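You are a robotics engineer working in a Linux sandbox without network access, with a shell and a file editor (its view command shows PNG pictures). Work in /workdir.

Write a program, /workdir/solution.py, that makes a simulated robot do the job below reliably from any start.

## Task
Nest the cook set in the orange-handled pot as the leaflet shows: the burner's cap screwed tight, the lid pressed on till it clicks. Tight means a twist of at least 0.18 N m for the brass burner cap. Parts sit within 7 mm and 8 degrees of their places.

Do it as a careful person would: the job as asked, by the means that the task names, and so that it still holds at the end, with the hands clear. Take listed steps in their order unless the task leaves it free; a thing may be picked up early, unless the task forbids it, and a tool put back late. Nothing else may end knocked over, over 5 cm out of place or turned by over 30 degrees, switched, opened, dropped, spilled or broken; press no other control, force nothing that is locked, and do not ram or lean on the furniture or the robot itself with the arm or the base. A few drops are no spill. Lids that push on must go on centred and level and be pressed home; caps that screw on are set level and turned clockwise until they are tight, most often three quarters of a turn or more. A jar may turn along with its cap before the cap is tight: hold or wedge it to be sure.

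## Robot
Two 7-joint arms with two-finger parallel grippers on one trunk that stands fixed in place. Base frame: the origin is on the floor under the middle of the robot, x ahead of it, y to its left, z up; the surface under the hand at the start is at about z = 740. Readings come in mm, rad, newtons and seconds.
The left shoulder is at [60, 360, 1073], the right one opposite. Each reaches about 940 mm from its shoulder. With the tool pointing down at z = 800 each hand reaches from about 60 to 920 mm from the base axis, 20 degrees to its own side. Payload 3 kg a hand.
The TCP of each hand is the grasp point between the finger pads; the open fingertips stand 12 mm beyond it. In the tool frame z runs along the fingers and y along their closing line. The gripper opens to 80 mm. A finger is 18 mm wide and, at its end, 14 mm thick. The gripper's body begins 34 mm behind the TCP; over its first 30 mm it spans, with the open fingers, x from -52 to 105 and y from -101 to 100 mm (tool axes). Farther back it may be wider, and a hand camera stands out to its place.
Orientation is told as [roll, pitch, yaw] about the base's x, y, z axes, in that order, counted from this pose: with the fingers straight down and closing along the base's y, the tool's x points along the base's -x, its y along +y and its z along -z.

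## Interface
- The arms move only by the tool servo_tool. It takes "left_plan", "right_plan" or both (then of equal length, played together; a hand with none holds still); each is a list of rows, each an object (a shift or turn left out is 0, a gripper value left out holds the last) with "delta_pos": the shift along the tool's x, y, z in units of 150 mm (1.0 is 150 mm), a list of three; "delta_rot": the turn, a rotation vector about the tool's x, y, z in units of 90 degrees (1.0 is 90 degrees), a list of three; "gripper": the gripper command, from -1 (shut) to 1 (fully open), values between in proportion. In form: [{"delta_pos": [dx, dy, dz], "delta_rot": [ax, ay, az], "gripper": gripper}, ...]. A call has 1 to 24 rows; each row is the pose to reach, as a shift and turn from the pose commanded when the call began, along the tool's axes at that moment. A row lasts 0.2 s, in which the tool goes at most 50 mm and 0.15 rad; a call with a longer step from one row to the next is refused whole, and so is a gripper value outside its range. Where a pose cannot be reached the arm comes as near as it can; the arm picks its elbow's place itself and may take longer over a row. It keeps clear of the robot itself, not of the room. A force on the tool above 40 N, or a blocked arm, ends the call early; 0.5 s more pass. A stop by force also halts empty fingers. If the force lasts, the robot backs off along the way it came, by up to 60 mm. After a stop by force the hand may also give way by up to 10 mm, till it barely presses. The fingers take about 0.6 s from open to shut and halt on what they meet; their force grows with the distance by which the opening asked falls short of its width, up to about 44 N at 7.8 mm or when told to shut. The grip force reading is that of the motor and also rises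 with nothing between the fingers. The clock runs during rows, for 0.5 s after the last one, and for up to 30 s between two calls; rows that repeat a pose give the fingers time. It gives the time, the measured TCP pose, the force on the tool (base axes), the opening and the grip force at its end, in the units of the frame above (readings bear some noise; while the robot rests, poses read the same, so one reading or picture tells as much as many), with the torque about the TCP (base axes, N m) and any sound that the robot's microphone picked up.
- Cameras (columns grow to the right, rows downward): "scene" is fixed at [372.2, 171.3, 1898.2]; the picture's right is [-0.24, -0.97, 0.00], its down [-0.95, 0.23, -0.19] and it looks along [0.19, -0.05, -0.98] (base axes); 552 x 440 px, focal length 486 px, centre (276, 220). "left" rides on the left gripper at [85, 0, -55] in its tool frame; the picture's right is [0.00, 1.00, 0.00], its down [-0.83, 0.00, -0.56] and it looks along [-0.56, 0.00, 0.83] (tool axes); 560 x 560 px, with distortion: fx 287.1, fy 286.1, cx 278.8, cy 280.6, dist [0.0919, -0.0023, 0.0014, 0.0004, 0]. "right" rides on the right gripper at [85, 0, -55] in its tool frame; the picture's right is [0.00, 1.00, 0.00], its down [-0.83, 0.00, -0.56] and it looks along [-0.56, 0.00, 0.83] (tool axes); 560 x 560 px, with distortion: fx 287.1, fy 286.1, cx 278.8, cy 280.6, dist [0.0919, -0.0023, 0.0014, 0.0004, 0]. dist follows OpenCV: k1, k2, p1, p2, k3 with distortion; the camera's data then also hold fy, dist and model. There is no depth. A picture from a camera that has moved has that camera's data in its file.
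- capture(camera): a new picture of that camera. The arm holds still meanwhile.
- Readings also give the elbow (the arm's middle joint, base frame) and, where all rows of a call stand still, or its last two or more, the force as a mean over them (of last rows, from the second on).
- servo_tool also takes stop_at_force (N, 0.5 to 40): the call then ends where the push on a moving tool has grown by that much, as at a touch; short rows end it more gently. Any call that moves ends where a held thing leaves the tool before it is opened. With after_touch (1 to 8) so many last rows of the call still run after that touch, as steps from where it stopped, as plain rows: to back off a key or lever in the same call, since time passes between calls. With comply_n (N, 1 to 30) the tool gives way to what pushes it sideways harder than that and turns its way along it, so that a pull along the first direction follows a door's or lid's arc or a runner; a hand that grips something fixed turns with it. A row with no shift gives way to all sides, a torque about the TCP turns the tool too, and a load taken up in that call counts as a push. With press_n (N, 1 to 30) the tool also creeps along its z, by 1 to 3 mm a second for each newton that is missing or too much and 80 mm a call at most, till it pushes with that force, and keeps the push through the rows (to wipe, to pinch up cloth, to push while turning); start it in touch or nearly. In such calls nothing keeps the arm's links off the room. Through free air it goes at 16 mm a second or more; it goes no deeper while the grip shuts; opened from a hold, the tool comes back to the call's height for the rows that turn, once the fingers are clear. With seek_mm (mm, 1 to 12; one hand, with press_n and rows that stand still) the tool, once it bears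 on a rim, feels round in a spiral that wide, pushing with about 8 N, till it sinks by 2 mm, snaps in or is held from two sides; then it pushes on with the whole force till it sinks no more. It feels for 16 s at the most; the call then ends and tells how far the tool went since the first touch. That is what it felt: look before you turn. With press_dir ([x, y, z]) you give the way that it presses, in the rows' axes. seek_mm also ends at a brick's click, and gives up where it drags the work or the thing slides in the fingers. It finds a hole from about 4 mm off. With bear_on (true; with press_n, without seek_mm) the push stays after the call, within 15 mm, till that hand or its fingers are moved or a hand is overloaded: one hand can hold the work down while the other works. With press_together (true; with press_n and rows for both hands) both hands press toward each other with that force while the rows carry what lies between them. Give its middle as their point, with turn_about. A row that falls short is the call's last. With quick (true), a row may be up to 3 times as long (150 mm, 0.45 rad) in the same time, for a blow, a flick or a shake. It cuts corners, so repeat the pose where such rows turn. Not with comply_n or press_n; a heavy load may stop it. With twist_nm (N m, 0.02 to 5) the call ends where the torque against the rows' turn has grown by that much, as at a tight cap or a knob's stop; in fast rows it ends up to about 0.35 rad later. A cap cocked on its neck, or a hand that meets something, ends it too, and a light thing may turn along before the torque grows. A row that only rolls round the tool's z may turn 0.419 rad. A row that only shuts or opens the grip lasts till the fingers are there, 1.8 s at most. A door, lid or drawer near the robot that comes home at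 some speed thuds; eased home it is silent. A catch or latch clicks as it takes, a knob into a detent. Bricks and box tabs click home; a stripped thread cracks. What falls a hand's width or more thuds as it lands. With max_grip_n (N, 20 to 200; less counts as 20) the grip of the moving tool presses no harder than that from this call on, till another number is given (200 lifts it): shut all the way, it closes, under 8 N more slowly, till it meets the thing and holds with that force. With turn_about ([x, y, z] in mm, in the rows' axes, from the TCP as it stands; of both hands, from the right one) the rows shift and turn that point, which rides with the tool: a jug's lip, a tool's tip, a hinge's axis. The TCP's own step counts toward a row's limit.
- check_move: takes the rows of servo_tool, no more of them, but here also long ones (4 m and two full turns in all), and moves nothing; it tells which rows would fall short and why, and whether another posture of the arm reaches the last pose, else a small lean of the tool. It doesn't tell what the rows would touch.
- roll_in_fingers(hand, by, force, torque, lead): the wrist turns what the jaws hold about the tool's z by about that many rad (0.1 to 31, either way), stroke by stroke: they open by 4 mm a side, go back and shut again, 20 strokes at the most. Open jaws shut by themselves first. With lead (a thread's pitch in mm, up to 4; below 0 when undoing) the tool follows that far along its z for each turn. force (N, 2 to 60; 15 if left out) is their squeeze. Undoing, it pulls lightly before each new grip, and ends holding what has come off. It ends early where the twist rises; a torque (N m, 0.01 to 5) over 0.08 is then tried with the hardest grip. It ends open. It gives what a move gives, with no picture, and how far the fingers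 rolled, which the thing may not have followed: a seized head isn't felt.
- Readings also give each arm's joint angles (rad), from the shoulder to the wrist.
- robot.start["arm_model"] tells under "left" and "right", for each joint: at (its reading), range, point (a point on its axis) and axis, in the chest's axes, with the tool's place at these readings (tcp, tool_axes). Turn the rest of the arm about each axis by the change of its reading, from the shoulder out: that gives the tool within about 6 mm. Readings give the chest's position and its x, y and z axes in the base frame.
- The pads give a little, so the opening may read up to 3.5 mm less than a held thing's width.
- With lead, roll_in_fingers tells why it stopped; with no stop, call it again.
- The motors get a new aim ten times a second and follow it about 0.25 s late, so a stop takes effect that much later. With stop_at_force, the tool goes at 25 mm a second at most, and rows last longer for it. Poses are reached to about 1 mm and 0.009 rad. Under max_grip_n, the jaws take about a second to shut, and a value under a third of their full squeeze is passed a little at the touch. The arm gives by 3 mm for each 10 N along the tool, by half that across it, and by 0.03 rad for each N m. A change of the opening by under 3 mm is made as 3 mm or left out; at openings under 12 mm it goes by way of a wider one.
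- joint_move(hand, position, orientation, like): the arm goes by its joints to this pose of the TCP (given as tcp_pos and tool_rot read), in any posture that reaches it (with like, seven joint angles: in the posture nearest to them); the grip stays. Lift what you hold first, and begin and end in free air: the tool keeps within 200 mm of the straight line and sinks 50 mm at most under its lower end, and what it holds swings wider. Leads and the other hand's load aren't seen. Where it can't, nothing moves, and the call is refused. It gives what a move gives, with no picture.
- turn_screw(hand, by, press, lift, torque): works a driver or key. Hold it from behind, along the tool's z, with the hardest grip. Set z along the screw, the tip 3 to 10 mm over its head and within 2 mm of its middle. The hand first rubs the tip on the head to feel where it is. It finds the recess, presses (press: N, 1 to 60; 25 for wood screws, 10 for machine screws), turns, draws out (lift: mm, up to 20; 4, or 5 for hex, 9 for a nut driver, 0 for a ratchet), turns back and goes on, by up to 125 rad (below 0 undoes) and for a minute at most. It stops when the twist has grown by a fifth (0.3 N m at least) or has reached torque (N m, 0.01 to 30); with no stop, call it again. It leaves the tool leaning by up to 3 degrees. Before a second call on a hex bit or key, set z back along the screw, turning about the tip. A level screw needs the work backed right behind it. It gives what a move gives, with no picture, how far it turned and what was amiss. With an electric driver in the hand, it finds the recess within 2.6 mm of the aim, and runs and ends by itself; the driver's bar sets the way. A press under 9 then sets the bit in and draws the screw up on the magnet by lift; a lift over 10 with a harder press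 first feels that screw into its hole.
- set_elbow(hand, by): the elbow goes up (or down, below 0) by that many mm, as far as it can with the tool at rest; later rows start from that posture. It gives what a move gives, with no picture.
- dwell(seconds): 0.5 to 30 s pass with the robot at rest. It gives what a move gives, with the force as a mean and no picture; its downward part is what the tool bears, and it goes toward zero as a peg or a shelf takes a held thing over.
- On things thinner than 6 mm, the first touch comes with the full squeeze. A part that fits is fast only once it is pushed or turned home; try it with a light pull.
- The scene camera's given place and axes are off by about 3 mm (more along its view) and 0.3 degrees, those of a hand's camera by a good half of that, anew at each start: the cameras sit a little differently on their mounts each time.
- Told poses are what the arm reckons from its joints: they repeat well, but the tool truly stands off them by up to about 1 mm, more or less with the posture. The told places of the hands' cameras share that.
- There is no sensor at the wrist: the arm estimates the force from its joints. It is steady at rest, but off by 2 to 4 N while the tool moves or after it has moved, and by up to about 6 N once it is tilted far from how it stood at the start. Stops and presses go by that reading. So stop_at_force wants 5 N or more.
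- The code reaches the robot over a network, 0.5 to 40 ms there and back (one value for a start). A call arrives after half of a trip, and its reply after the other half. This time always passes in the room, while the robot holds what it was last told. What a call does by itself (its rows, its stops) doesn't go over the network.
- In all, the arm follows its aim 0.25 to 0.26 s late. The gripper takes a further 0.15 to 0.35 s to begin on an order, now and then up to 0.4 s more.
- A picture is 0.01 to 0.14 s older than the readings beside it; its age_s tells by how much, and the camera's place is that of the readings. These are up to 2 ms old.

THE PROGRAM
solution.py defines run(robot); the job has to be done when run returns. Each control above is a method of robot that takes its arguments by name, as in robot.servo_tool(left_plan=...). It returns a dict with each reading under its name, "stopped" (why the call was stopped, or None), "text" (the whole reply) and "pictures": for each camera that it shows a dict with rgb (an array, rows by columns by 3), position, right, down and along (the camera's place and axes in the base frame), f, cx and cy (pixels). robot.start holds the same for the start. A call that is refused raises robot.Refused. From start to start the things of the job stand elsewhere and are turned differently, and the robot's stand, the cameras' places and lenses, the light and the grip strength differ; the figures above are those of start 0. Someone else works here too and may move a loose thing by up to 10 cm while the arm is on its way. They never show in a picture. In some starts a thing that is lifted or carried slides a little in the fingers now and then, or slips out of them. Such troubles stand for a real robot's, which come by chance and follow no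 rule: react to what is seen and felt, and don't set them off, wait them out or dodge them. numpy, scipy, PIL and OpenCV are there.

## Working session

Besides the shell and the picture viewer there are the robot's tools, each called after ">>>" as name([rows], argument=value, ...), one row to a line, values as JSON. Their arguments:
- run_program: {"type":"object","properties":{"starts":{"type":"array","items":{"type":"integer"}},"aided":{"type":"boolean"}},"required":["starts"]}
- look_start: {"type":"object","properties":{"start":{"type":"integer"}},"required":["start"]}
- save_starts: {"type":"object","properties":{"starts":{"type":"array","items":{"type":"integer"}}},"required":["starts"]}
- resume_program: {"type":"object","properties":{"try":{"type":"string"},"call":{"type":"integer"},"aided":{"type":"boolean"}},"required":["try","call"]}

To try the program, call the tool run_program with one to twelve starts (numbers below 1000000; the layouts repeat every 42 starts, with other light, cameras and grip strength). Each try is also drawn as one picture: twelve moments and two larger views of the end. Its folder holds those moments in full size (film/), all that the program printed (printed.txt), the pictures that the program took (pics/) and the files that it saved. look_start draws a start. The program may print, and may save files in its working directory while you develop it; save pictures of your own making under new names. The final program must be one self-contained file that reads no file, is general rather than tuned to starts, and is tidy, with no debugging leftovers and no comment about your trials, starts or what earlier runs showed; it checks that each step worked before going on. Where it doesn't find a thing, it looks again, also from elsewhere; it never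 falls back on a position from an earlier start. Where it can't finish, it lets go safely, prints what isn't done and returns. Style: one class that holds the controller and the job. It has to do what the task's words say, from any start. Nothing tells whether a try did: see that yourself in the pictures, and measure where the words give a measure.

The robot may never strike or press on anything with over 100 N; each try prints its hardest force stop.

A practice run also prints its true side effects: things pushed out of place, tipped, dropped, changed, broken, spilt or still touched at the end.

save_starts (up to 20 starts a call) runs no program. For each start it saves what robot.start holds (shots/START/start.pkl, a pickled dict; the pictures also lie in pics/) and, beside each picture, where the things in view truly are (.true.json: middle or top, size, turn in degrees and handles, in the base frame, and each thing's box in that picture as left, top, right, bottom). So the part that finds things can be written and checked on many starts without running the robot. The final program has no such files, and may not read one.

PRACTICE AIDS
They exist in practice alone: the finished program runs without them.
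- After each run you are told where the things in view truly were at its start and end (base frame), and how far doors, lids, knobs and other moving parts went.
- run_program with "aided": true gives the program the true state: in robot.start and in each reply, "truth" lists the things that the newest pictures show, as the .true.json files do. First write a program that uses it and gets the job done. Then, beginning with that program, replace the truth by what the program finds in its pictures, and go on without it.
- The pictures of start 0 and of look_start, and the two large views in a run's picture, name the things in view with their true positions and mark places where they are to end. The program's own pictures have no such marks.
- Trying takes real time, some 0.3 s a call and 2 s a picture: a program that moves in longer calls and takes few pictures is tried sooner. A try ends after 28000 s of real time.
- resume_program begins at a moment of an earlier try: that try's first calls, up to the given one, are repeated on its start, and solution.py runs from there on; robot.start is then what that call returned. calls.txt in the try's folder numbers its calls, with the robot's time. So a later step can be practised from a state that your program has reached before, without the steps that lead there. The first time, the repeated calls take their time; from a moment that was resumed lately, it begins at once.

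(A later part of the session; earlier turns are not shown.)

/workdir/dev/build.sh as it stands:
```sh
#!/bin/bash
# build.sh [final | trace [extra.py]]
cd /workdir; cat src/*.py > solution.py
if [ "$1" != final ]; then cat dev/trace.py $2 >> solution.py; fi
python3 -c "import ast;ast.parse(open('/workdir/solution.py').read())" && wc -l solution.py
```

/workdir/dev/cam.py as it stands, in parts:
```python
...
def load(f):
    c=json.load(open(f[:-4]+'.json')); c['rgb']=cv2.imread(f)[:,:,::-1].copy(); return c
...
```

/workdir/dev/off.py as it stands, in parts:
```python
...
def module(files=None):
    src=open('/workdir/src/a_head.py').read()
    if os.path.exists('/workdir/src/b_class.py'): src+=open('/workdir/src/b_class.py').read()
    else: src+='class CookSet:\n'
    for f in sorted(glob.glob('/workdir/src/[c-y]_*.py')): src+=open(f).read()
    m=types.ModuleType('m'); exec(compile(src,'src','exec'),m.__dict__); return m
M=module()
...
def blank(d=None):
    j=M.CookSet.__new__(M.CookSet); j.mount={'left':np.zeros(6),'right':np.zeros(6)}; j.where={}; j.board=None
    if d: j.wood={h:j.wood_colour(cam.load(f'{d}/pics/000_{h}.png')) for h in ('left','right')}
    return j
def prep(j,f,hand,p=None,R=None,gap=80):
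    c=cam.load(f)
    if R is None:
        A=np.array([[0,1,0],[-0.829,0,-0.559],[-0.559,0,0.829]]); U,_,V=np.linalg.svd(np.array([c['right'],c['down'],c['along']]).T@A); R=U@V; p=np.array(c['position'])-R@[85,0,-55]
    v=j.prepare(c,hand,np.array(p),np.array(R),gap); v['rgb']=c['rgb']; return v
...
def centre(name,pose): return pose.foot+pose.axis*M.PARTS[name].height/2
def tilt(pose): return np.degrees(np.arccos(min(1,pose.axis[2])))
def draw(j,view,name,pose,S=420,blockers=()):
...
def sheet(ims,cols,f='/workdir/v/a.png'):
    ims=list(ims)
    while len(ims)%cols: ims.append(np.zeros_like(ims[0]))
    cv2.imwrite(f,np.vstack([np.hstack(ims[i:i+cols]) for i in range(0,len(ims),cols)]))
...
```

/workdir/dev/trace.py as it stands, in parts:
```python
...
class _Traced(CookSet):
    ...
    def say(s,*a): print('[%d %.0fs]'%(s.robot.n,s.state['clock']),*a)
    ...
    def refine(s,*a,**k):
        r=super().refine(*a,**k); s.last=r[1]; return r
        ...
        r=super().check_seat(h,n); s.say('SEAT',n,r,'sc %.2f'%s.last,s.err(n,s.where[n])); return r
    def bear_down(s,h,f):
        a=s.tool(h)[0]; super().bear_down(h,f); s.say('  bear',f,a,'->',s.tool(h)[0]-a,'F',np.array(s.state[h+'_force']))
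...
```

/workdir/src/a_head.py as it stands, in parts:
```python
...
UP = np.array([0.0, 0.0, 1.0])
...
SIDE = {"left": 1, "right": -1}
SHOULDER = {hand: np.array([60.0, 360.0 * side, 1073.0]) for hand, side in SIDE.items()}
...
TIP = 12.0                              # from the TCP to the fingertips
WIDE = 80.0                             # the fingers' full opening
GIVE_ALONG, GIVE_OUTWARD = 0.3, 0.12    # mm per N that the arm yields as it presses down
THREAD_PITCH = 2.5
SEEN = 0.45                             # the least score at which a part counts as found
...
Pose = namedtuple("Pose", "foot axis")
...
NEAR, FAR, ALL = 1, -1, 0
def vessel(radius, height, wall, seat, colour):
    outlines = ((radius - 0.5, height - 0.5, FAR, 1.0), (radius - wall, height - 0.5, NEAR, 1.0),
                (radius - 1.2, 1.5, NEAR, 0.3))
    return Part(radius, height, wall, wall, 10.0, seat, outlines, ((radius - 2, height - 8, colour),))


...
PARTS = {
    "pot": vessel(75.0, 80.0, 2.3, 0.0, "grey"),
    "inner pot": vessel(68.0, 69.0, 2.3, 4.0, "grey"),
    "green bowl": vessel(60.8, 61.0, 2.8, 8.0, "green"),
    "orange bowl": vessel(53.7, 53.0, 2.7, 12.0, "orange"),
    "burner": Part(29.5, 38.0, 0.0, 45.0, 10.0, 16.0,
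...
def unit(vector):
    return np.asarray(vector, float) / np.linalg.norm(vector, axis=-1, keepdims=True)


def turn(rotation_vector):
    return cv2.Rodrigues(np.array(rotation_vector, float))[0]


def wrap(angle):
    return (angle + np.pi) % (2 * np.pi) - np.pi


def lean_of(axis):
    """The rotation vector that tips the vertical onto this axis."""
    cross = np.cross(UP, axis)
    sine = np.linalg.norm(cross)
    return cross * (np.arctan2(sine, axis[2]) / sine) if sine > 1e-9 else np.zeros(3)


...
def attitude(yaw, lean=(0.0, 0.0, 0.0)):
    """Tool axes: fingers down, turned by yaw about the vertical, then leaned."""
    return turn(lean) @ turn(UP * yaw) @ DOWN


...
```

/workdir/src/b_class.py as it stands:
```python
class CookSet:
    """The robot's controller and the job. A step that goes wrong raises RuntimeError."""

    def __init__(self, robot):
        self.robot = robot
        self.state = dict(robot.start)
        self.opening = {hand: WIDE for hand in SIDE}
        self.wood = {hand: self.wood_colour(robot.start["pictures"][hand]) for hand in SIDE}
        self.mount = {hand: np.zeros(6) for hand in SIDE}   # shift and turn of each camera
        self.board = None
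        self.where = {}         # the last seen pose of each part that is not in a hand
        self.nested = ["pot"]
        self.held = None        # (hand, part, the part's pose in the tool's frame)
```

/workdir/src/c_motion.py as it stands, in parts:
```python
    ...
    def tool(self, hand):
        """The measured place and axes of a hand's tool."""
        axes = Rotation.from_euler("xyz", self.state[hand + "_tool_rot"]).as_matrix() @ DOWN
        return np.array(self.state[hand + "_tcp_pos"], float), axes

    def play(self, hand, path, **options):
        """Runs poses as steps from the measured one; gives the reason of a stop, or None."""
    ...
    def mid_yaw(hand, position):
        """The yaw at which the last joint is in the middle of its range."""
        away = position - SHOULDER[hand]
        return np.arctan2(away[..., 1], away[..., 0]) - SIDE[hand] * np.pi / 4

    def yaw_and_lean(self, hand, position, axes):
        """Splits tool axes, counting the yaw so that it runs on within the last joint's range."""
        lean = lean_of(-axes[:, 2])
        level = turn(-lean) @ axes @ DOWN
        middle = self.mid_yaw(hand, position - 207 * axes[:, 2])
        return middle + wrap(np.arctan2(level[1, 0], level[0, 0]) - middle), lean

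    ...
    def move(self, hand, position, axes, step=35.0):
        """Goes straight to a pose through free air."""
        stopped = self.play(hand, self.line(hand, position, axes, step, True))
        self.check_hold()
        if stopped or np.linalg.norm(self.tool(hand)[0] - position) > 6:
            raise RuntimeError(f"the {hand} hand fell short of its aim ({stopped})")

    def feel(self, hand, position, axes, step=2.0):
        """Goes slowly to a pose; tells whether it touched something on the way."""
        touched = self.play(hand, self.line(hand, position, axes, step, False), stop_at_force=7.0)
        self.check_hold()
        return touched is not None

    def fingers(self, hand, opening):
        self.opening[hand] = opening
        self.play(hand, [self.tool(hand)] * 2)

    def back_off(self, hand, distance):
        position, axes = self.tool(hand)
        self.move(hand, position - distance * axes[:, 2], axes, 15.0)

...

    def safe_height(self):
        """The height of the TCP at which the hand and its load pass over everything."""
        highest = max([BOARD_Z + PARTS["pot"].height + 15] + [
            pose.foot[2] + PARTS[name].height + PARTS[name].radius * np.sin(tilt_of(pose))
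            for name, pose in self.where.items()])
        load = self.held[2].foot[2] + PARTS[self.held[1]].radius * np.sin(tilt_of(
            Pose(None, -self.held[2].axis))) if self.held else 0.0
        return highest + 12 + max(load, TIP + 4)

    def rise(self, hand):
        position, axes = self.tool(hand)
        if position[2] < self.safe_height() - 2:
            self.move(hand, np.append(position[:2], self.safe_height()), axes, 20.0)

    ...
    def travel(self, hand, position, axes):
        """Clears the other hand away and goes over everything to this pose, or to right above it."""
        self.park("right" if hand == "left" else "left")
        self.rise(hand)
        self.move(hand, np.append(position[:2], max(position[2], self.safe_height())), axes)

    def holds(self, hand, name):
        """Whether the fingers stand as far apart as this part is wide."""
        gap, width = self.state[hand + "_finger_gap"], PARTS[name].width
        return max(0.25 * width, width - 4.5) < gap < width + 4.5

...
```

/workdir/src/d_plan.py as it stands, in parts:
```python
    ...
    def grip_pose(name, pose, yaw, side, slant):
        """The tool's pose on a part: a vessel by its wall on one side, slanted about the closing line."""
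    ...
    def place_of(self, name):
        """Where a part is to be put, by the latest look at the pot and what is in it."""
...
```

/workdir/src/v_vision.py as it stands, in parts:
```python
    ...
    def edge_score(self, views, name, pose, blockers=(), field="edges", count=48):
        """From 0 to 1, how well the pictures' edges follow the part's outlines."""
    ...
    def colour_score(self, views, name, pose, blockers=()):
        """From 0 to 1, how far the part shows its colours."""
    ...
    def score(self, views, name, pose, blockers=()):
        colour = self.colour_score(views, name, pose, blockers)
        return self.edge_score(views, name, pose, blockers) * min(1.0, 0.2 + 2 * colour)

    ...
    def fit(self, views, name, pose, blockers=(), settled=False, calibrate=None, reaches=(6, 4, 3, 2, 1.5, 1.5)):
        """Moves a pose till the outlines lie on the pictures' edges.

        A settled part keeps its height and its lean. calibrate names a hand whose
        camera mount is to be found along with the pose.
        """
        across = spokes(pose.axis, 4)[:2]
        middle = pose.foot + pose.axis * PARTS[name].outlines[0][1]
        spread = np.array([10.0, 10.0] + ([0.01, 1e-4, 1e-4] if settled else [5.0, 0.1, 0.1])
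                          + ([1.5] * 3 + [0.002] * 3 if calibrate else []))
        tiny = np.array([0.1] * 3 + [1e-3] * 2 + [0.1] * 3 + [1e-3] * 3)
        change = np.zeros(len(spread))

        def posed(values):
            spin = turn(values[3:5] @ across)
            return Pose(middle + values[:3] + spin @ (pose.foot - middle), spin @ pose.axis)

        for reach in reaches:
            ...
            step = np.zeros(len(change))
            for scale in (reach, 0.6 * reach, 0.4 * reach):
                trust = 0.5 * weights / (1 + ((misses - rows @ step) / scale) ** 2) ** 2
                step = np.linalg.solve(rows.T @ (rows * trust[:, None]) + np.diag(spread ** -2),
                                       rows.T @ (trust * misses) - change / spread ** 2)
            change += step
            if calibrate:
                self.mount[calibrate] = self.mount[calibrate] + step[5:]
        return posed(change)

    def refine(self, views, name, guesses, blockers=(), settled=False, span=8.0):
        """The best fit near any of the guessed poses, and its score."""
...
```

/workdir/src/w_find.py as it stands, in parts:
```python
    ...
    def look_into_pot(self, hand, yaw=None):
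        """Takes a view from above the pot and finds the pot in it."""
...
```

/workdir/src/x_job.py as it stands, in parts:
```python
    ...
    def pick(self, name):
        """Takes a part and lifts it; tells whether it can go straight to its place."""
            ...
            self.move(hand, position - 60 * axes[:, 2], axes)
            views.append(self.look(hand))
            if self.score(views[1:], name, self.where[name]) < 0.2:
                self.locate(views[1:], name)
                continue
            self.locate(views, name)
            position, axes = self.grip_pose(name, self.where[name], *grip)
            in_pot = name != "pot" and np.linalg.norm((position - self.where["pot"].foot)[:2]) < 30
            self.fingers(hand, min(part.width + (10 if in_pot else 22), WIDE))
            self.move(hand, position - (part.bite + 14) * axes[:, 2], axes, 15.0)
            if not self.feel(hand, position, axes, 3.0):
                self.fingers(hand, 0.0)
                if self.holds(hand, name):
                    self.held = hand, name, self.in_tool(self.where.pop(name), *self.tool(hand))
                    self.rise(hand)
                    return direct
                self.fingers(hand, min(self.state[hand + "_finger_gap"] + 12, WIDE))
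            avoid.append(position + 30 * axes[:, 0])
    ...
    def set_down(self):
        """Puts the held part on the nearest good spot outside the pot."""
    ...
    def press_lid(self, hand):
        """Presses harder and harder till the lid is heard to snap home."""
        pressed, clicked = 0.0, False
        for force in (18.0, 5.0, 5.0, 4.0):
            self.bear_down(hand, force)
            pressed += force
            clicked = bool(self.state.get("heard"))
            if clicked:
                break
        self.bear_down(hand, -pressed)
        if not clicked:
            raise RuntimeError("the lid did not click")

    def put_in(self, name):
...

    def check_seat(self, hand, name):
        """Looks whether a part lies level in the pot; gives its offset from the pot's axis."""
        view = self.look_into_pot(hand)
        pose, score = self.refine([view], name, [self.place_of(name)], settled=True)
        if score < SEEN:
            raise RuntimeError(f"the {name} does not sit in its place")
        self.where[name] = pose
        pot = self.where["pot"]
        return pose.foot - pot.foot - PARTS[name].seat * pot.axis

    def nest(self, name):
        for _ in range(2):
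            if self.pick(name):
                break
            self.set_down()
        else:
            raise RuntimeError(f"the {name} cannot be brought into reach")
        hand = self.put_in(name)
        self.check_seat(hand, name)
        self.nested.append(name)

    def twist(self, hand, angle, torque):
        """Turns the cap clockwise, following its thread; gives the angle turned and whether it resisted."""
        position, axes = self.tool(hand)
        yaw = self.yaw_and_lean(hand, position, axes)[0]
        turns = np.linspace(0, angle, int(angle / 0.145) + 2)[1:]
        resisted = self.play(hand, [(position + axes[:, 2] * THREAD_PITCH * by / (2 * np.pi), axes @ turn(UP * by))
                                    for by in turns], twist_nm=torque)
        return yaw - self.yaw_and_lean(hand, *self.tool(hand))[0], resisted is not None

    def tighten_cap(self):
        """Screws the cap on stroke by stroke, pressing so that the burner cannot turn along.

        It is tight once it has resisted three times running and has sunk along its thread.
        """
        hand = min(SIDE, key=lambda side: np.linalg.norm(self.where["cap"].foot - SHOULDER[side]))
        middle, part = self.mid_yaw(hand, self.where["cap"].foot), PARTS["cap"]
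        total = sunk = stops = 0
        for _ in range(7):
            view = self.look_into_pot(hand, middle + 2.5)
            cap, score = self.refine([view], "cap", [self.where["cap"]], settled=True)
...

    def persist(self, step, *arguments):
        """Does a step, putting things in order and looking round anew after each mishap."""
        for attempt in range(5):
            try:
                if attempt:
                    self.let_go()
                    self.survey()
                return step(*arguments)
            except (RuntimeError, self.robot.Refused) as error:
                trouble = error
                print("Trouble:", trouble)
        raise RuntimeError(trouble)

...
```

```bash
cd /workdir; cut -c1-210 runs/018_start32/printed.txt | head -110
```

```text
[18 26s] survey {'pot': '[638.4 -10.5 755. ] t0.0', 'inner pot': '[573.2 187.6 755. ] t0.0', 'green bowl': '[ 554.  -180.4  755. ] t0.0', 'orange bowl': '[702.8 362.4 755. ] t0.0', 'burner': '[787.1  26.3 755. 
[20 39s]  locate pot [639.7  -6.5 755. ] t0.0 off 4.2 sc 0.53 err [1.2 3.5 0. ] T0
[23 50s]  locate pot [639.  -10.6 755. ] t0.0 off 4.1 sc 0.70 err [ 0.5 -0.6  0. ] T0
[29 60s] calib left [-0.1  1.2  1.4] [ 0.4 -0.3 -0.2] [638.7  -9.9 755. ] t0.0 err [0.2 0.1 0. ] T0
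[33 72s]  locate pot [639.6  -6.6 755. ] t0.0 off 3.4 sc 0.46 err [1.1 3.4 0. ] T0
[39 82s] calib right [-0.7 -0.5  3.5] [0.1 0.2 0.1] [638.6  -9.1 755. ] t0.0 err [0.1 0.9 0. ] T0
[39 82s] GRIP inner pot left yaw -1.19 side -1 slant 0.00 True 0.3
[43 92s]  locate inner pot [572.5 188.2 755. ] t0.0 off 1.0 sc 0.81 err [-0.5 -0.8 -0.5] T0
[45 94s]  locate inner pot [572.3 189.1 755. ] t0.0 off 0.9 sc 0.78 err [-0.7  0.1 -0.5] T0
[52 106s]  load inner pot was [-0.  67.3 71.3] t0.1 now [-1.2 66.1 73.4] t1.3 sc 0.78 gap 2.2 err [ 1.8 -0.1 -0.6] T1
[52 106s]  aim [638.7 -11.3 759. ] t0.0 pot [638.7 -11.3 755. ] t0.0 sc 0.84 tcp [573.7 -26.  831.9]
[56 116s]  release at [573.4 -26.6 848.8] F [-1.6 -0.9 -1.8] gap 2.2
[60 120s] SEAT inner pot [-1.3  0.4 -0. ] sc 0.85 err [ 0.9  0.4 -0.5] T0
[60 120s] GRIP green bowl right yaw 1.21 side 1 slant 0.00 True 0.3
[63 128s]  locate green bowl [ 552.6 -183.6  755. ] t0.0 off 3.5 sc 0.86 err [-0.4 -1.6 -0.5] T0
[65 130s]  locate green bowl [ 552.8 -183.7  755. ] t0.0 off 0.1 sc 0.87 err [-0.2 -1.7 -0.5] T0
[72 141s]  load green bowl was [ -1.  -58.9  63.4] t0.3 now [  1.  -58.2  64.4] t0.4 sc 0.81 gap 3.7 err [-0.4 -0.8 -0.5] T1
[72 141s]  aim [637.9  -9.3 763. ] t0.0 pot [638.6  -9.5 755. ] t0.0 sc 0.78 tcp [581.3   5.9 827. ]
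[75 149s]  release at [581.5   6.  849.1] F [-3.7 -2.5  1. ] gap 3.7
[79 153s] SEAT green bowl [-1.4 -0.4 -0. ] sc 0.86 err [-1.  -0.6  0.5] T0
[79 153s] GRIP orange bowl left yaw -0.86 side -1 slant 0.00 True 0.4
[82 162s]  locate orange bowl [703.3 365.  755. ] t0.0 off 2.6 sc 0.85 err [ 0.3  1.  -0.5] T0
[84 163s]  locate orange bowl [702.  363.6 755. ] t0.0 off 1.9 sc 0.88 err [-1.  -0.4 -0.5] T0
[91 176s]  load orange bowl was [ 0.  53.3 55.4] t0.2 now [-0.6 51.6 55.4] t1.0 sc 0.82 gap 3.3 err [0.4 0.4 0.1] T1
[91 176s]  aim [637.7  -9.5 767. ] t0.0 pot [638.4  -9.3 755. ] t0.0 sc 0.82 tcp [587.4 -21.  822.4]
[94 184s]  release at [587.  -21.1 848.3] F [-1.3 -0.1 -1.8] gap 3.3
[98 188s]  locate pot [638.5 -11.1 755. ] t0.0 off 1.8 sc 0.85 err [-0.  -1.1 -0. ] T0
[98 188s] SEAT orange bowl [-2.2  4.4 -0. ] sc 0.90 err [1.3 0.3 0.5] T0
[98 188s] GRIP burner left yaw -3.41 side 1 slant 0.15 False 1.9
[100 194s]  locate burner [786.2  27.9 755. ] t0.0 off 1.8 sc 0.90 err [ 0.2 -1.1  0. ] T0
[102 195s]  locate burner [786.1  28.1 755. ] t0.0 off 0.3 sc 0.89 err [ 0.1 -0.9  0. ] T0
[108 204s]  load burner was [-4.5  0.2 40.8] t8.4 now [-4.4  1.3 40.4] t9.3 sc 0.86 gap 45.5 err [ 0.4 -0.9 -0. ] T0
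[108 204s]  spot [702. 140. 755.] from [786.4  28.2 865.6]
   [111] stop: stopped in row 9 (left hand): the force on the tool changed by as much as was asked; the commanded pose now li | heard None 
[111 216s]  release at [700.1 138.2 796.3] F [-1.3 -0.8 -2.7] gap 45.5
[113 218s] GRIP burner left yaw -1.19 side 1 slant 0.00 True 0.8
[116 222s]  locate burner [700.6 138.4 755. ] t0.0 off 2.1 sc 0.90 err [ 0.6 -0.6  0. ] T0
[118 224s]  locate burner [700.6 138.5 755. ] t0.0 off 0.1 sc 0.89 err [ 0.6 -0.5  0. ] T0
[125 236s]  load burner was [-0.1 -0.7 40.4] t0.5 now [-0.2 -0.3 40.3] t0.5 sc 0.90 gap 45.5 err [ 0.3  0.1 -0.2] T0
[125 236s]  aim [637.   -7.2 771. ] t0.0 pot [638.1  -9.4 755. ] t0.0 sc 0.89 tcp [637.2  -7.4 811.3]
   [128] stop: stopped in row 14 (left hand): the force on the tool changed by as much as was asked; the commanded pose now l | heard None 
[128 244s]  release at [637.6  -7.4 811.8] F [-0.7 -1.4 -0.9] gap 45.5
[133 250s]  locate pot [638.3 -11.2 755. ] t0.0 off 1.8 sc 0.89 err [-0.2 -1.2 -0. ] T0
[133 250s] SEAT burner [-0.7  3.7  0. ] sc 0.90 err [ 0.6 -0.5  0. ] T0
[133 250s] GRIP cap right yaw 1.07 side 1 slant 0.00 True 0.4
[136 259s]  locate cap [ 734.7 -217.2  755. ] t0.0 off 1.0 sc 0.86 err [ 0.7 -0.2  0.5] T0
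[138 260s]  locate cap [ 734.6 -217.4  755. ] t0.0 off 0.3 sc 0.87 err [ 0.6 -0.4  0.5] T0
[145 272s]  load cap was [ 0.1  0.8 15.9] t0.1 now [ 0.9 -0.3 15.4] t0.9 sc 0.82 gap 53.3 err [ 0.2 -1.   0.5] T0
[145 272s]  aim [637.4  -7.3 805. ] t0.0 pot [638.8  -9.6 755. ] t0.0 sc 0.92 tcp [637.3  -6.1 820.4]
   [148] stop: stopped in row 15 (right hand): the force on the tool changed by as much as was asked; the commanded pose now  | heard None 
[148 280s]  release at [637.9  -5.9 820.9] F [-1.  -1.2  2.6] gap 53.3
[153 285s] SEAT cap [-0.4  3.1 -0. ] sc 0.83 err [ 0.2  0.2 -0.5] T0
[160 299s]   bear 24.0 [638.5  -5.6 821.8] -> [-0.8 -0.2 -0.7] F [ 0.7  1.1 14.1]
[161 304s]   twist 2.49/2.50 False [637.3  -6.3 820.3] F [-2.5  1.7 14.1] Tz -0.15 gap 53.3
[162 309s]   twist 2.50/2.50 False [637.7  -6.  819.8] F [-0.2  0.8 14.4] Tz -0.26 gap 53.3
[163 311s]   bear -24.0 [637.7  -6.  819.8] -> [0.5 0.2 0.4] F [-1.3 -0.1  3.8]
[174 334s]   bear 24.0 [638.7  -5.3 819.9] -> [-0.9 -0.4 -0.6] F [-1.1 -1.7 14.6]
[175 338s]   twist 2.50/2.50 False [637.8  -6.4 818.6] F [ 0.1  0.1 13.6] Tz -0.17 gap 53.3
[176 344s]   twist 2.51/2.50 False [637.8  -6.1 817.7] F [-2.   0.  14.8] Tz -0.13 gap 53.3
[177 347s]   bear -24.0 [637.8  -6.1 817.7] -> [1.  0.7 0.4] F [-1.8 -0.7  3.1]
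[188 370s]   bear 24.0 [639.3  -5.6 818.4] -> [-0.7 -0.2 -0.7] F [-1.2 -0.8 12.7]
[189 375s]   twist 2.50/2.50 False [638.3  -6.9 817.1] F [-1.8  1.2 13.4] Tz -0.17 gap 53.3
[190 381s]   twist 2.49/2.50 False [638.3  -6.9 816. ] F [-1.   0.  13.5] Tz -0.31 gap 53.3
[191 383s]   bear -24.0 [638.3  -6.9 816. ] -> [1.2 0.8 0.4] F [-1.4 -0.6  3.3]
[202 406s]   bear 24.0 [640.   -7.8 816.9] -> [-0.9  0.1 -0.5] F [-0.9 -1.3 14.9]
   [203] stop: stopped in row 18 (right hand): the torque grew by the amount asked; the commanded pose is now the measured on | heard None 
[203 413s]   twist 2.28/2.50 True [640.2  -9.4 817.1] F [-1.2  0.6  3.9] Tz -0.38 gap 53.3
[204 415s]   bear 24.0 [640.2  -9.4 817.1] -> [-0.7  0.1 -0.6] F [-0.7  0.  14.4]
   [205] stop: stopped in row 3 (right hand): the torque grew by the amount asked; the commanded pose is now the measured one | heard None 
[205 416s]   twist 0.24/0.80 True [639.3  -9.2 817. ] F [-1.3  0.1  4.9] Tz -0.14 gap 53.3
[206 419s]   bear 24.0 [639.3  -9.2 817. ] -> [-0.6  0.1 -0.5] F [ 0.  -0.2 14.3]
[207 421s]   twist 0.80/0.80 False [638.8  -8.8 816.4] F [-2.1 -0.6 14.5] Tz -0.18 gap 53.3
   [208] stop: stopped in row 9 (right hand): the torque grew by the amount asked; the commanded pose is now the measured one | heard None 
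[208 424s]   twist 1.07/1.68 True [639.8 -10.2 816.9] F [-0.9  0.1  3.9] Tz -0.24 gap 53.3
[209 427s]   bear 24.0 [639.8 -10.2 816.9] -> [-0.7 -0.1 -0.7] F [-1.2  0.3 14.5]
   [210] stop: stopped in row 5 (right hand): the torque grew by the amount asked; the commanded pose is now the measured one | heard None 
[210 428s]   twist 0.36/0.61 True [638.9 -10.8 816.6] F [-2.8 -2.1  4.1] Tz -0.22 gap 53.3
   [218] stop: stopped in row 5 (right hand): the force on the tool changed by as much as was asked; the commanded pose now l | heard None 
Trouble: the fingers did not get round the cap
[238 478s] survey {'pot': '[638.5  -9.5 755. ] t0.0', 'ring': '[783.7 157.9 755. ] t0.0', 'windshield': '[550.7 365.4 755. ] t0.0', 'lid': '[ 784.8 -387.8  755. ] t0.0'}
   [243] stop: stopped in row 5 (right hand): the force on the tool changed by as much as was asked; the commanded pose now l | heard None 
Trouble: the fingers did not get round the cap
[263 528s] survey {'pot': '[638.4  -9.6 755. ] t0.0', 'ring': '[783.7 158.  755. ] t0.0', 'windshield': '[550.6 365.3 755. ] t0.0', 'lid': '[ 784.8 -388.   755. ] t0.0'}
   [268] stop: stopped in row 5 (right hand): the force on the tool changed by as much as was asked; the commanded pose now l | heard None 
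Trouble: the fingers did not get round the cap
[288 576s] survey {'pot': '[638.2 -10.2 755. ] t0.0', 'ring': '[783.2 157.3 755. ] t0.0', 'windshield': '[550.6 365.  755. ] t0.0', 'lid': '[ 783.9 -387.9  755. ] t0.0'}
   [293] stop: stopped in row 6 (right hand): the force on the tool changed by as much as was asked; the commanded pose now l | heard None 
Trouble: the fingers did not get round the cap
[313 625s] survey {'pot': '[638.8  -9.7 755. ] t0.0', 'ring': '[783.4 157.4 755. ] t0.0', 'windshield': '[550.2 365.6 755. ] t0.0', 'lid': '[ 783.4 -387.7  755. ] t0.0'}
   [318] stop: stopped in row 6 (right hand): the force on the tool changed by as much as was asked; the commanded pose now l | heard None 
Trouble: the fingers did not get round the cap
Not done: ring, windshield, lid (the fingers did not get round the cap)
END calls 321 pics 81 clock 652 cpu 41
```

```bash
cd /workdir/dev; cat >> off.py <<'E'
def runlog(d):
    j=blank(d); log=json.load(open(d+'/log.json')); fs=sorted(glob.glob(d+'/pics/*.png')); fs=fs[len(fs)-len(log):]
    for e,f in zip(log,fs): e['file']=f
    return j,log
def at(j,e):
    j.mount[e['hand']]=np.array(e['mount']); j.where={n:M.Pose(np.array(a),np.array(b)) for n,(a,b) in e['where'].items()}; j.nested=e['nested']
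    if e['board']: j.board=tuple(np.array(x) for x in e['board'])
    return prep(j,e['file'],e['hand'],e['p'],e['R'],e['gap'])
E
cat > t11.py <<'E'
from off import *
j,log=runlog('/workdir/runs/018_start32'); ims=[]
for e in log:
    if e['call'] in (20,23,25,27,29,33,35,37,39,98,133,156):
        v=at(j,e); j.mount[e['hand']]=np.zeros(6); p,s=j.refine([v],'pot',[j.where['pot']],settled=True); f,s2=j.refine([v],'pot',[j.where['pot']])
        print(e['call'],e['hand'],p.foot,'%.2f'%s,'free',centre('pot',f),'%.1f %.2f'%(tilt(f),s2),e['truth']['pot']); ims.append(draw(j,v,'pot',p))
sheet(ims,4)
E
python3 t11.py
```

```text
20 right [639.33  -6.46 755.  ] 0.52 free [639.25  -7.12 796.5 ] 3.9 0.63 [[638.5, -10.0, 795.0], 0]
23 left [636.96 -11.38 755.  ] 0.59 free [637.74 -11.49 796.72] 1.0 0.70 [[638.5, -10.0, 795.0], 0]
25 left [637.5   -9.86 755.  ] 0.79 free [635.91  -9.09 798.08] 1.5 0.79 [[638.5, -10.0, 795.0], 0]
27 left [637.59 -10.93 755.  ] 0.66 free [637.26  -9.98 796.27] 1.4 0.81 [[638.5, -10.0, 795.0], 0]
29 left [636.4   -9.62 755.  ] 0.71 free [636.59  -9.65 794.95] 0.6 0.74 [[638.5, -10.0, 795.0], 0]
33 right [641.12  -7.4  755.  ] 0.49 free [639.76  -8.49 798.15] 2.5 0.60 [[638.5, -10.0, 795.0], 0]
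35 right [637.81  -8.96 755.  ] 0.81 free [637.45  -8.73 796.49] 2.7 0.88 [[638.5, -10.0, 795.0], 0]
37 right [636.35  -7.47 755.  ] 0.47 free [636.99  -7.4  796.01] 1.5 0.59 [[638.5, -10.0, 795.0], 0]
39 right [640.    -9.81 755.  ] 0.46 free [639.19  -9.98 798.15] 1.2 0.82 [[638.5, -10.0, 795.0], 0]
98 left [637.28 -11.05 755.  ] 0.91 free [637.16 -11.08 795.21] 0.4 0.91 [[638.5, -10.0, 795.0], 0]
133 left [637.35 -11.26 755.  ] 0.91 free [637.16 -11.29 795.2 ] 0.6 0.92 [[638.5, -10.0, 795.0], 0]
156 right [636.19 -10.03 755.  ] 0.73 free [634.54  -9.76 792.17] 3.2 0.78 [[638.5, -10.0, 795.0], 0]
```

View /workdir/v/a.png

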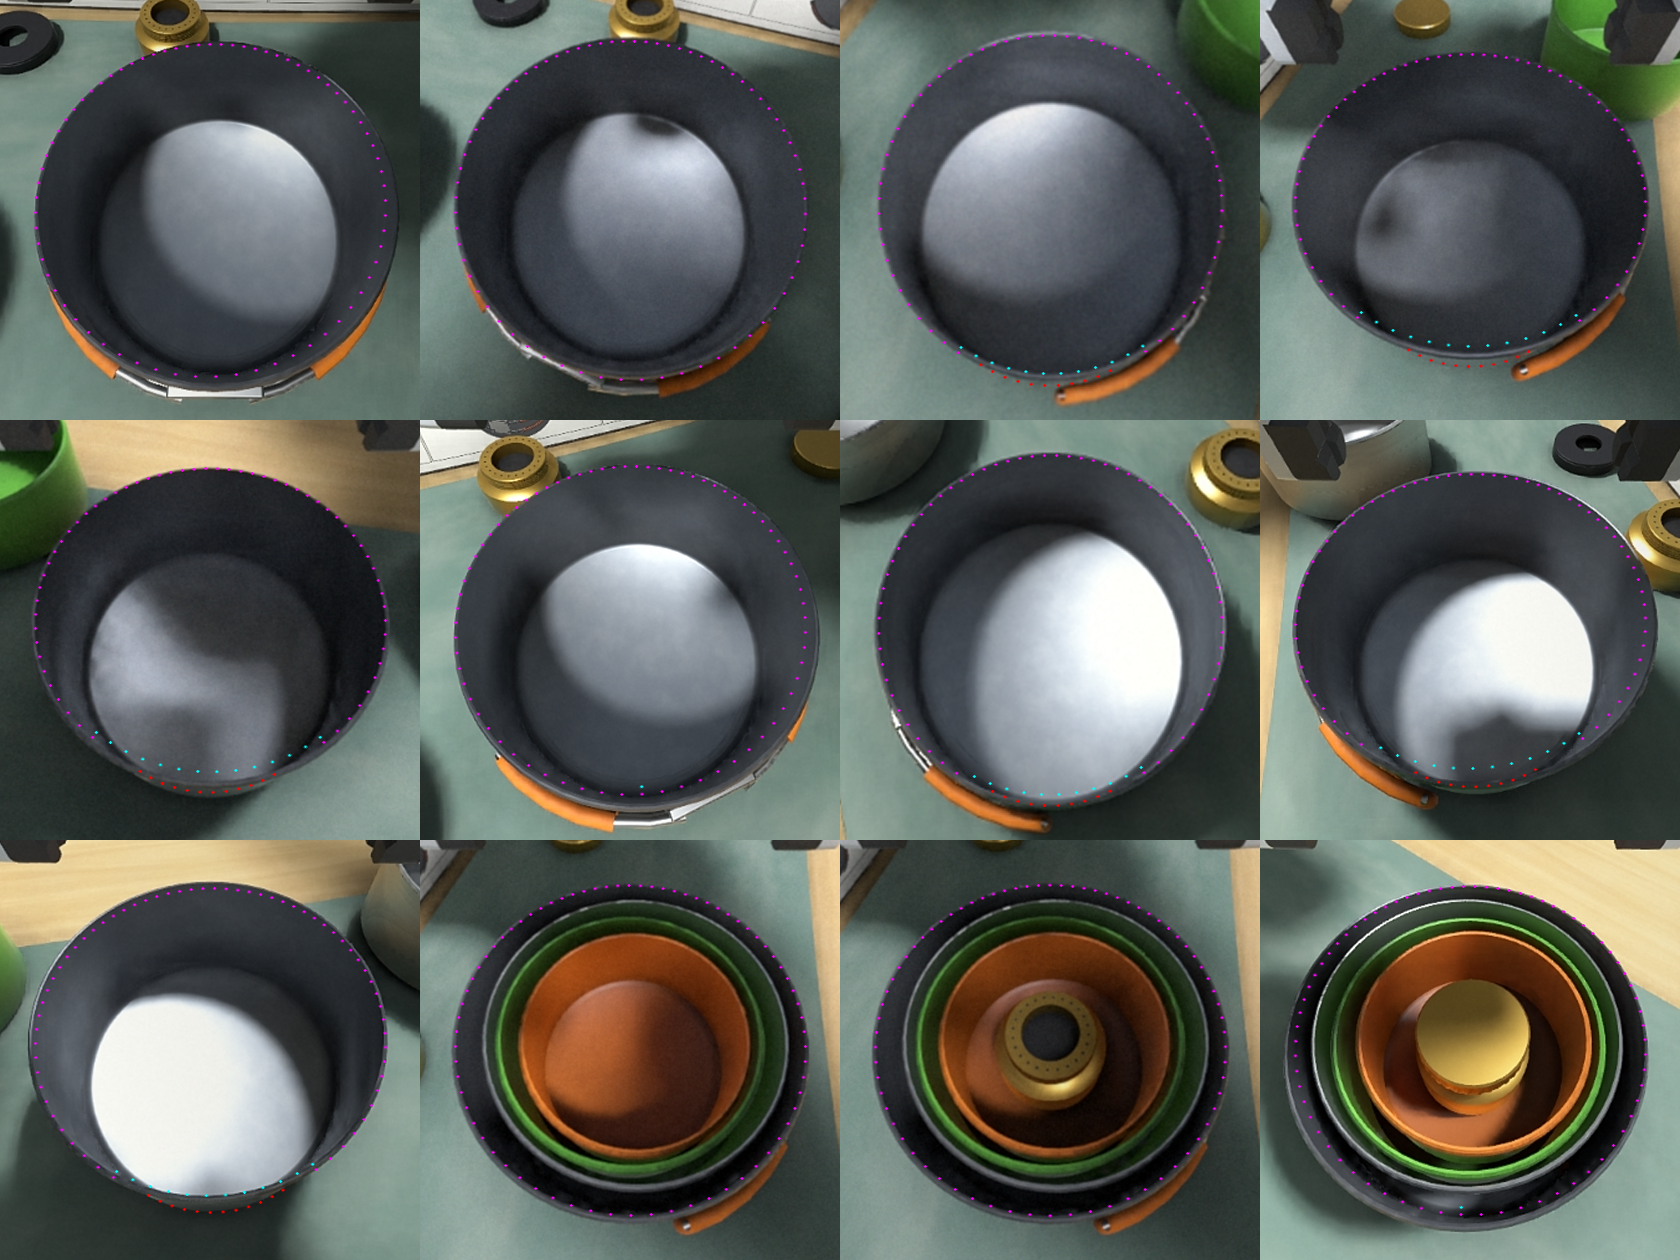

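```bash
cd /workdir
python3 - <<'E'
s=open('src/a_head.py').read()
s=s.replace("GIVE_ALONG, GIVE_OUTWARD = 0.3, 0.12    #","GIVE_ALONG, GIVE_OUTWARD = 0.42, 0.13   #").replace("THREAD_PITCH = 2.5","THREAD_PITCH = 2.0")
s=s.replace("(radius - 0.5, height - 0.5, FAR, 1.0)","(radius - 0.25, height - 0.5, FAR, 1.0)").replace("vessel(60.8, 61.0, 2.8","vessel(60.5, 61.0, 2.5").replace("vessel(53.7, 53.0, 2.7","vessel(53.5, 53.0, 2.5")
open('src/a_head.py','w').write(s)

s=open('src/v_vision.py').read()
s=s.replace('''        A settled part keeps its height and its lean. calibrate names a hand whose
        camera mount is to be found along with the pose.''','''        A settled part keeps its lean and ends at the height it began with. calibrate
        names a hand whose camera mount is to be found along with the pose.''')
s=s.replace('''        spread = np.array([10.0, 10.0] + ([0.01, 1e-4, 1e-4] if settled else [5.0, 0.1, 0.1])
''','''        spread = np.array([10.0, 10.0] + ([0.01 if calibrate else 0.6, 1e-4, 1e-4] if settled else [5.0, 0.1, 0.1])
''')
s=s.replace('''        return posed(change)

    def refine''','''        fitted = posed(change)
        return Pose(fitted.foot - change[2] * UP, pose.axis) if settled else fitted

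    def refine''')
s=s.replace('''        colour = self.colour_score(views, name, pose, blockers)
        return self.edge_score(views, name, pose, blockers) * min(1.0, 0.2 + 2 * colour)''','''        """From 0 to 1, how well the views show the part at this pose, give or take a little height."""
        near = Pose(pose.foot + np.outer([-2.4, -1.2, 0.0, 1.2, 2.4], UP), pose.axis)
        colour = self.colour_score(views, name, pose, blockers)
        return self.edge_score(views, name, near, blockers).max() * min(1.0, 0.2 + 2 * colour)''')
open('src/v_vision.py','w').write(s)

s=open('src/c_motion.py').read()
s=s.replace('''    def safe_height(self):''','''    def press(self, hand, force):
        """Bears down till the tool pushes with this force; gives what has to be taken off again."""
        added = 0.0
        for _ in range(3):
            missing = min(force + self.tool(hand)[1][:, 2] @ self.state[hand + "_force"], force, 1.6 * force - added)
            if missing < 3:
                break
            self.bear_down(hand, missing)
            added += missing
        return added

    def safe_height(self):''')
open('src/c_motion.py','w').write(s)

s=open('src/x_job.py').read()
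s=s.replace('''            self.fingers(hand, min(part.width + (10 if in_pot else 22), WIDE))
''','''            self.opening[hand] = min(part.width + (8 if in_pot else 22), WIDE)
''')
i=s.index('    def check_seat'); k=s.index('    def persist')
s=s[:i]+'''    def check_seat(self, hand, name):
        """Looks whether a part lies level in the pot; gives its offset from the pot's axis."""
        view = self.look_into_pot(hand)
        pose, score = self.refine([view], name, [self.where[name]], settled=True, span=10.0)
        if score < SEEN:
            raise RuntimeError(f"the {name} does not sit in its place")
        self.where[name] = pose
        pot = self.where["pot"]
        return np.cross(pot.axis, np.cross(pose.foot - pot.foot, pot.axis))

    def nudge(self, hand, name, offset):
        """Pushes a vessel back by its offset, with the shut fingers against its wall from inside."""
        part, pose, way = PARTS[name], self.where[name], -unit(offset)
        middle = self.mid_yaw(hand, pose.foot)
        yaw = middle + wrap(2 * (np.arctan2(way[1], way[0]) - np.pi / 2 - middle)) / 2
        axes = attitude(yaw, lean_of(pose.axis))
        touch = np.sqrt((part.radius - part.wall) ** 2 - 9 ** 2) - 14
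        start = pose.foot + (part.height - 8 + TIP) * pose.axis + (touch - 8) * way
        self.opening[hand] = 0.0
        self.travel(hand, start, axes)
        if not self.feel(hand, start, axes, 5.0):
            self.feel(hand, start + (8 + np.linalg.norm(offset)) * way, axes, 1.5)
            self.move(hand, start, axes)
        self.rise(hand)

    def nest(self, name):
        for _ in range(2):
            if self.pick(name):
                break
            self.set_down()
        else:
            raise RuntimeError(f"the {name} cannot be brought into reach")
        hand = self.put_in(name)
        offset = self.check_seat(hand, name)
        for _ in range(3):
            if np.linalg.norm(offset) < 2.8 or name not in ("inner pot", "green bowl", "orange bowl"):
                break
            self.nudge(hand, name, offset)
            offset = self.check_seat(hand, name)
        self.nested.append(name)

    def twist(self, hand, angle, torque):
        """Turns the cap clockwise, following its thread; gives the angle turned and whether it resisted."""
        position, axes = self.tool(hand)
        yaw = self.yaw_and_lean(hand, position, axes)[0]
        turns = np.linspace(0, angle, int(angle / 0.145) + 2)[1:]
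        resisted = self.play(hand, [(position + axes[:, 2] * THREAD_PITCH * by / (2 * np.pi), axes @ turn(UP * by))
                                    for by in turns], twist_nm=torque)
        return yaw - self.yaw_and_lean(hand, *self.tool(hand))[0], resisted is not None

    def screw_stroke(self, hand, angle, stops):
        """One stroke of the wrist, pressing so that the burner cannot turn along.

        Counts on how many times running the cap has resisted.
        """
        pressed = 0.0
        while angle > 0.7 and stops < 3:
            pressed = pressed or self.press(hand, 24.0)
            turned, resisted = self.twist(hand, min(angle, 0.7 if stops else 2.5), 0.28)
            angle -= turned
            stops, pressed = (stops + 1, 0.0) if resisted else (0, pressed)
        if pressed:
            self.bear_down(hand, -pressed)
        return stops

    def tighten_cap(self):
        """Screws the cap on till it has sunk along its thread and resists three times running."""
        hand = min(SIDE, key=lambda side: np.linalg.norm(self.where["cap"].foot - SHOULDER[side]))
        self.check_seat(hand, "cap")
        yaw, part, stops = self.mid_yaw(hand, self.where["cap"].foot) + 2.5, PARTS["cap"], 0
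        centre, axis = self.place_of("burner")
        for _ in range(7):
            position, axes = self.grip_pose("cap", self.where["cap"], yaw, 1, 0.0)
            self.opening[hand] = part.width + 6.5
            if np.linalg.norm(self.tool(hand)[0] - position) > 30:
                self.travel(hand, position, axes)
            self.move(hand, position + 20 * axis, axes)
            if self.feel(hand, position, axes, 3.0):
                raise RuntimeError("the fingers did not get round the cap")
            self.fingers(hand, 0.0)
            if not self.holds(hand, "cap"):
                raise RuntimeError("the cap is not between the fingers")
            self.move(hand, centre + ((position - centre) @ axis) * axis, axes, 1.5)
            top = self.tool(hand)[0]
            stops = self.screw_stroke(hand, 5.0, stops)
            position, axes = self.tool(hand)
            self.move(hand, centre + ((position - centre) @ axis) * axis, axes, 1.5)
            height = (self.where["cap"].foot - centre + position - top) @ axis
            self.where["burner"], self.where["cap"] = Pose(centre, axis), Pose(centre + height * axis, axis)
            self.fingers(hand, part.width + 6.5)
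            self.back_off(hand, 20.0)
            if stops >= 3:
                self.check_seat(hand, "cap")
                return
        raise RuntimeError("the cap does not get tight")

'''+s[k:]
s=s.replace('''        for force in (18.0, 5.0, 5.0, 4.0):
            self.bear_down(hand, force)
            pressed += force
''','''        for force in (16.0, 22.0, 27.0, 32.0):
            pressed += self.press(hand, force)
''')
open('src/x_job.py','w').write(s)
s=open('dev/trace.py').read()
s=s.replace("    def bear_down(s","    def nudge(s,h,n,o):\n        s.say(' NUDGE',n,o); super().nudge(h,n,o)\n    def bear_down(s")
open('dev/trace.py','w').write(s)
E
dev/build.sh trace; cd dev; python3 t11.py
```

```text
1085 solution.py
20 right [640.29  -7.6  755.  ] 0.57 free [640.38  -7.22 796.11] 2.8 0.60 [[638.5, -10.0, 795.0], 0]
23 left [637.55 -11.5  755.  ] 0.71 free [637.93 -11.44 796.27] 0.9 0.74 [[638.5, -10.0, 795.0], 0]
25 left [636.8   -9.95 755.  ] 0.78 free [636.07  -9.33 797.2 ] 1.2 0.82 [[638.5, -10.0, 795.0], 0]
27 left [637.51 -11.2  755.  ] 0.70 free [637.34 -10.11 795.76] 1.4 0.79 [[638.5, -10.0, 795.0], 0]
29 left [638.47  -8.76 755.  ] 0.80 free [637.79  -9.1  795.25] 1.5 0.80 [[638.5, -10.0, 795.0], 0]
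33 right [638.24  -8.77 755.  ] 0.69 free [638.46  -8.61 798.42] 0.8 0.79 [[638.5, -10.0, 795.0], 0]
35 right [637.29  -9.31 755.  ] 0.87 free [637.58  -8.47 795.66] 3.0 0.88 [[638.5, -10.0, 795.0], 0]
37 right [637.35  -8.31 755.  ] 0.62 free [637.64  -8.91 796.97] 0.7 0.66 [[638.5, -10.0, 795.0], 0]
39 right [637.75 -10.41 755.  ] 0.80 free [637.57 -10.28 796.8 ] 0.8 0.80 [[638.5, -10.0, 795.0], 0]
98 left [637.3  -11.31 755.  ] 0.90 free [637.19 -11.34 794.7 ] 0.4 0.91 [[638.5, -10.0, 795.0], 0]
133 left [637.36 -11.49 755.  ] 0.91 free [637.24 -11.54 794.68] 0.6 0.92 [[638.5, -10.0, 795.0], 0]
156 right [638.66 -10.12 755.  ] 0.90 free [639.72  -9.63 798.25] 2.0 0.90 [[638.5, -10.0, 795.0], 0]
```

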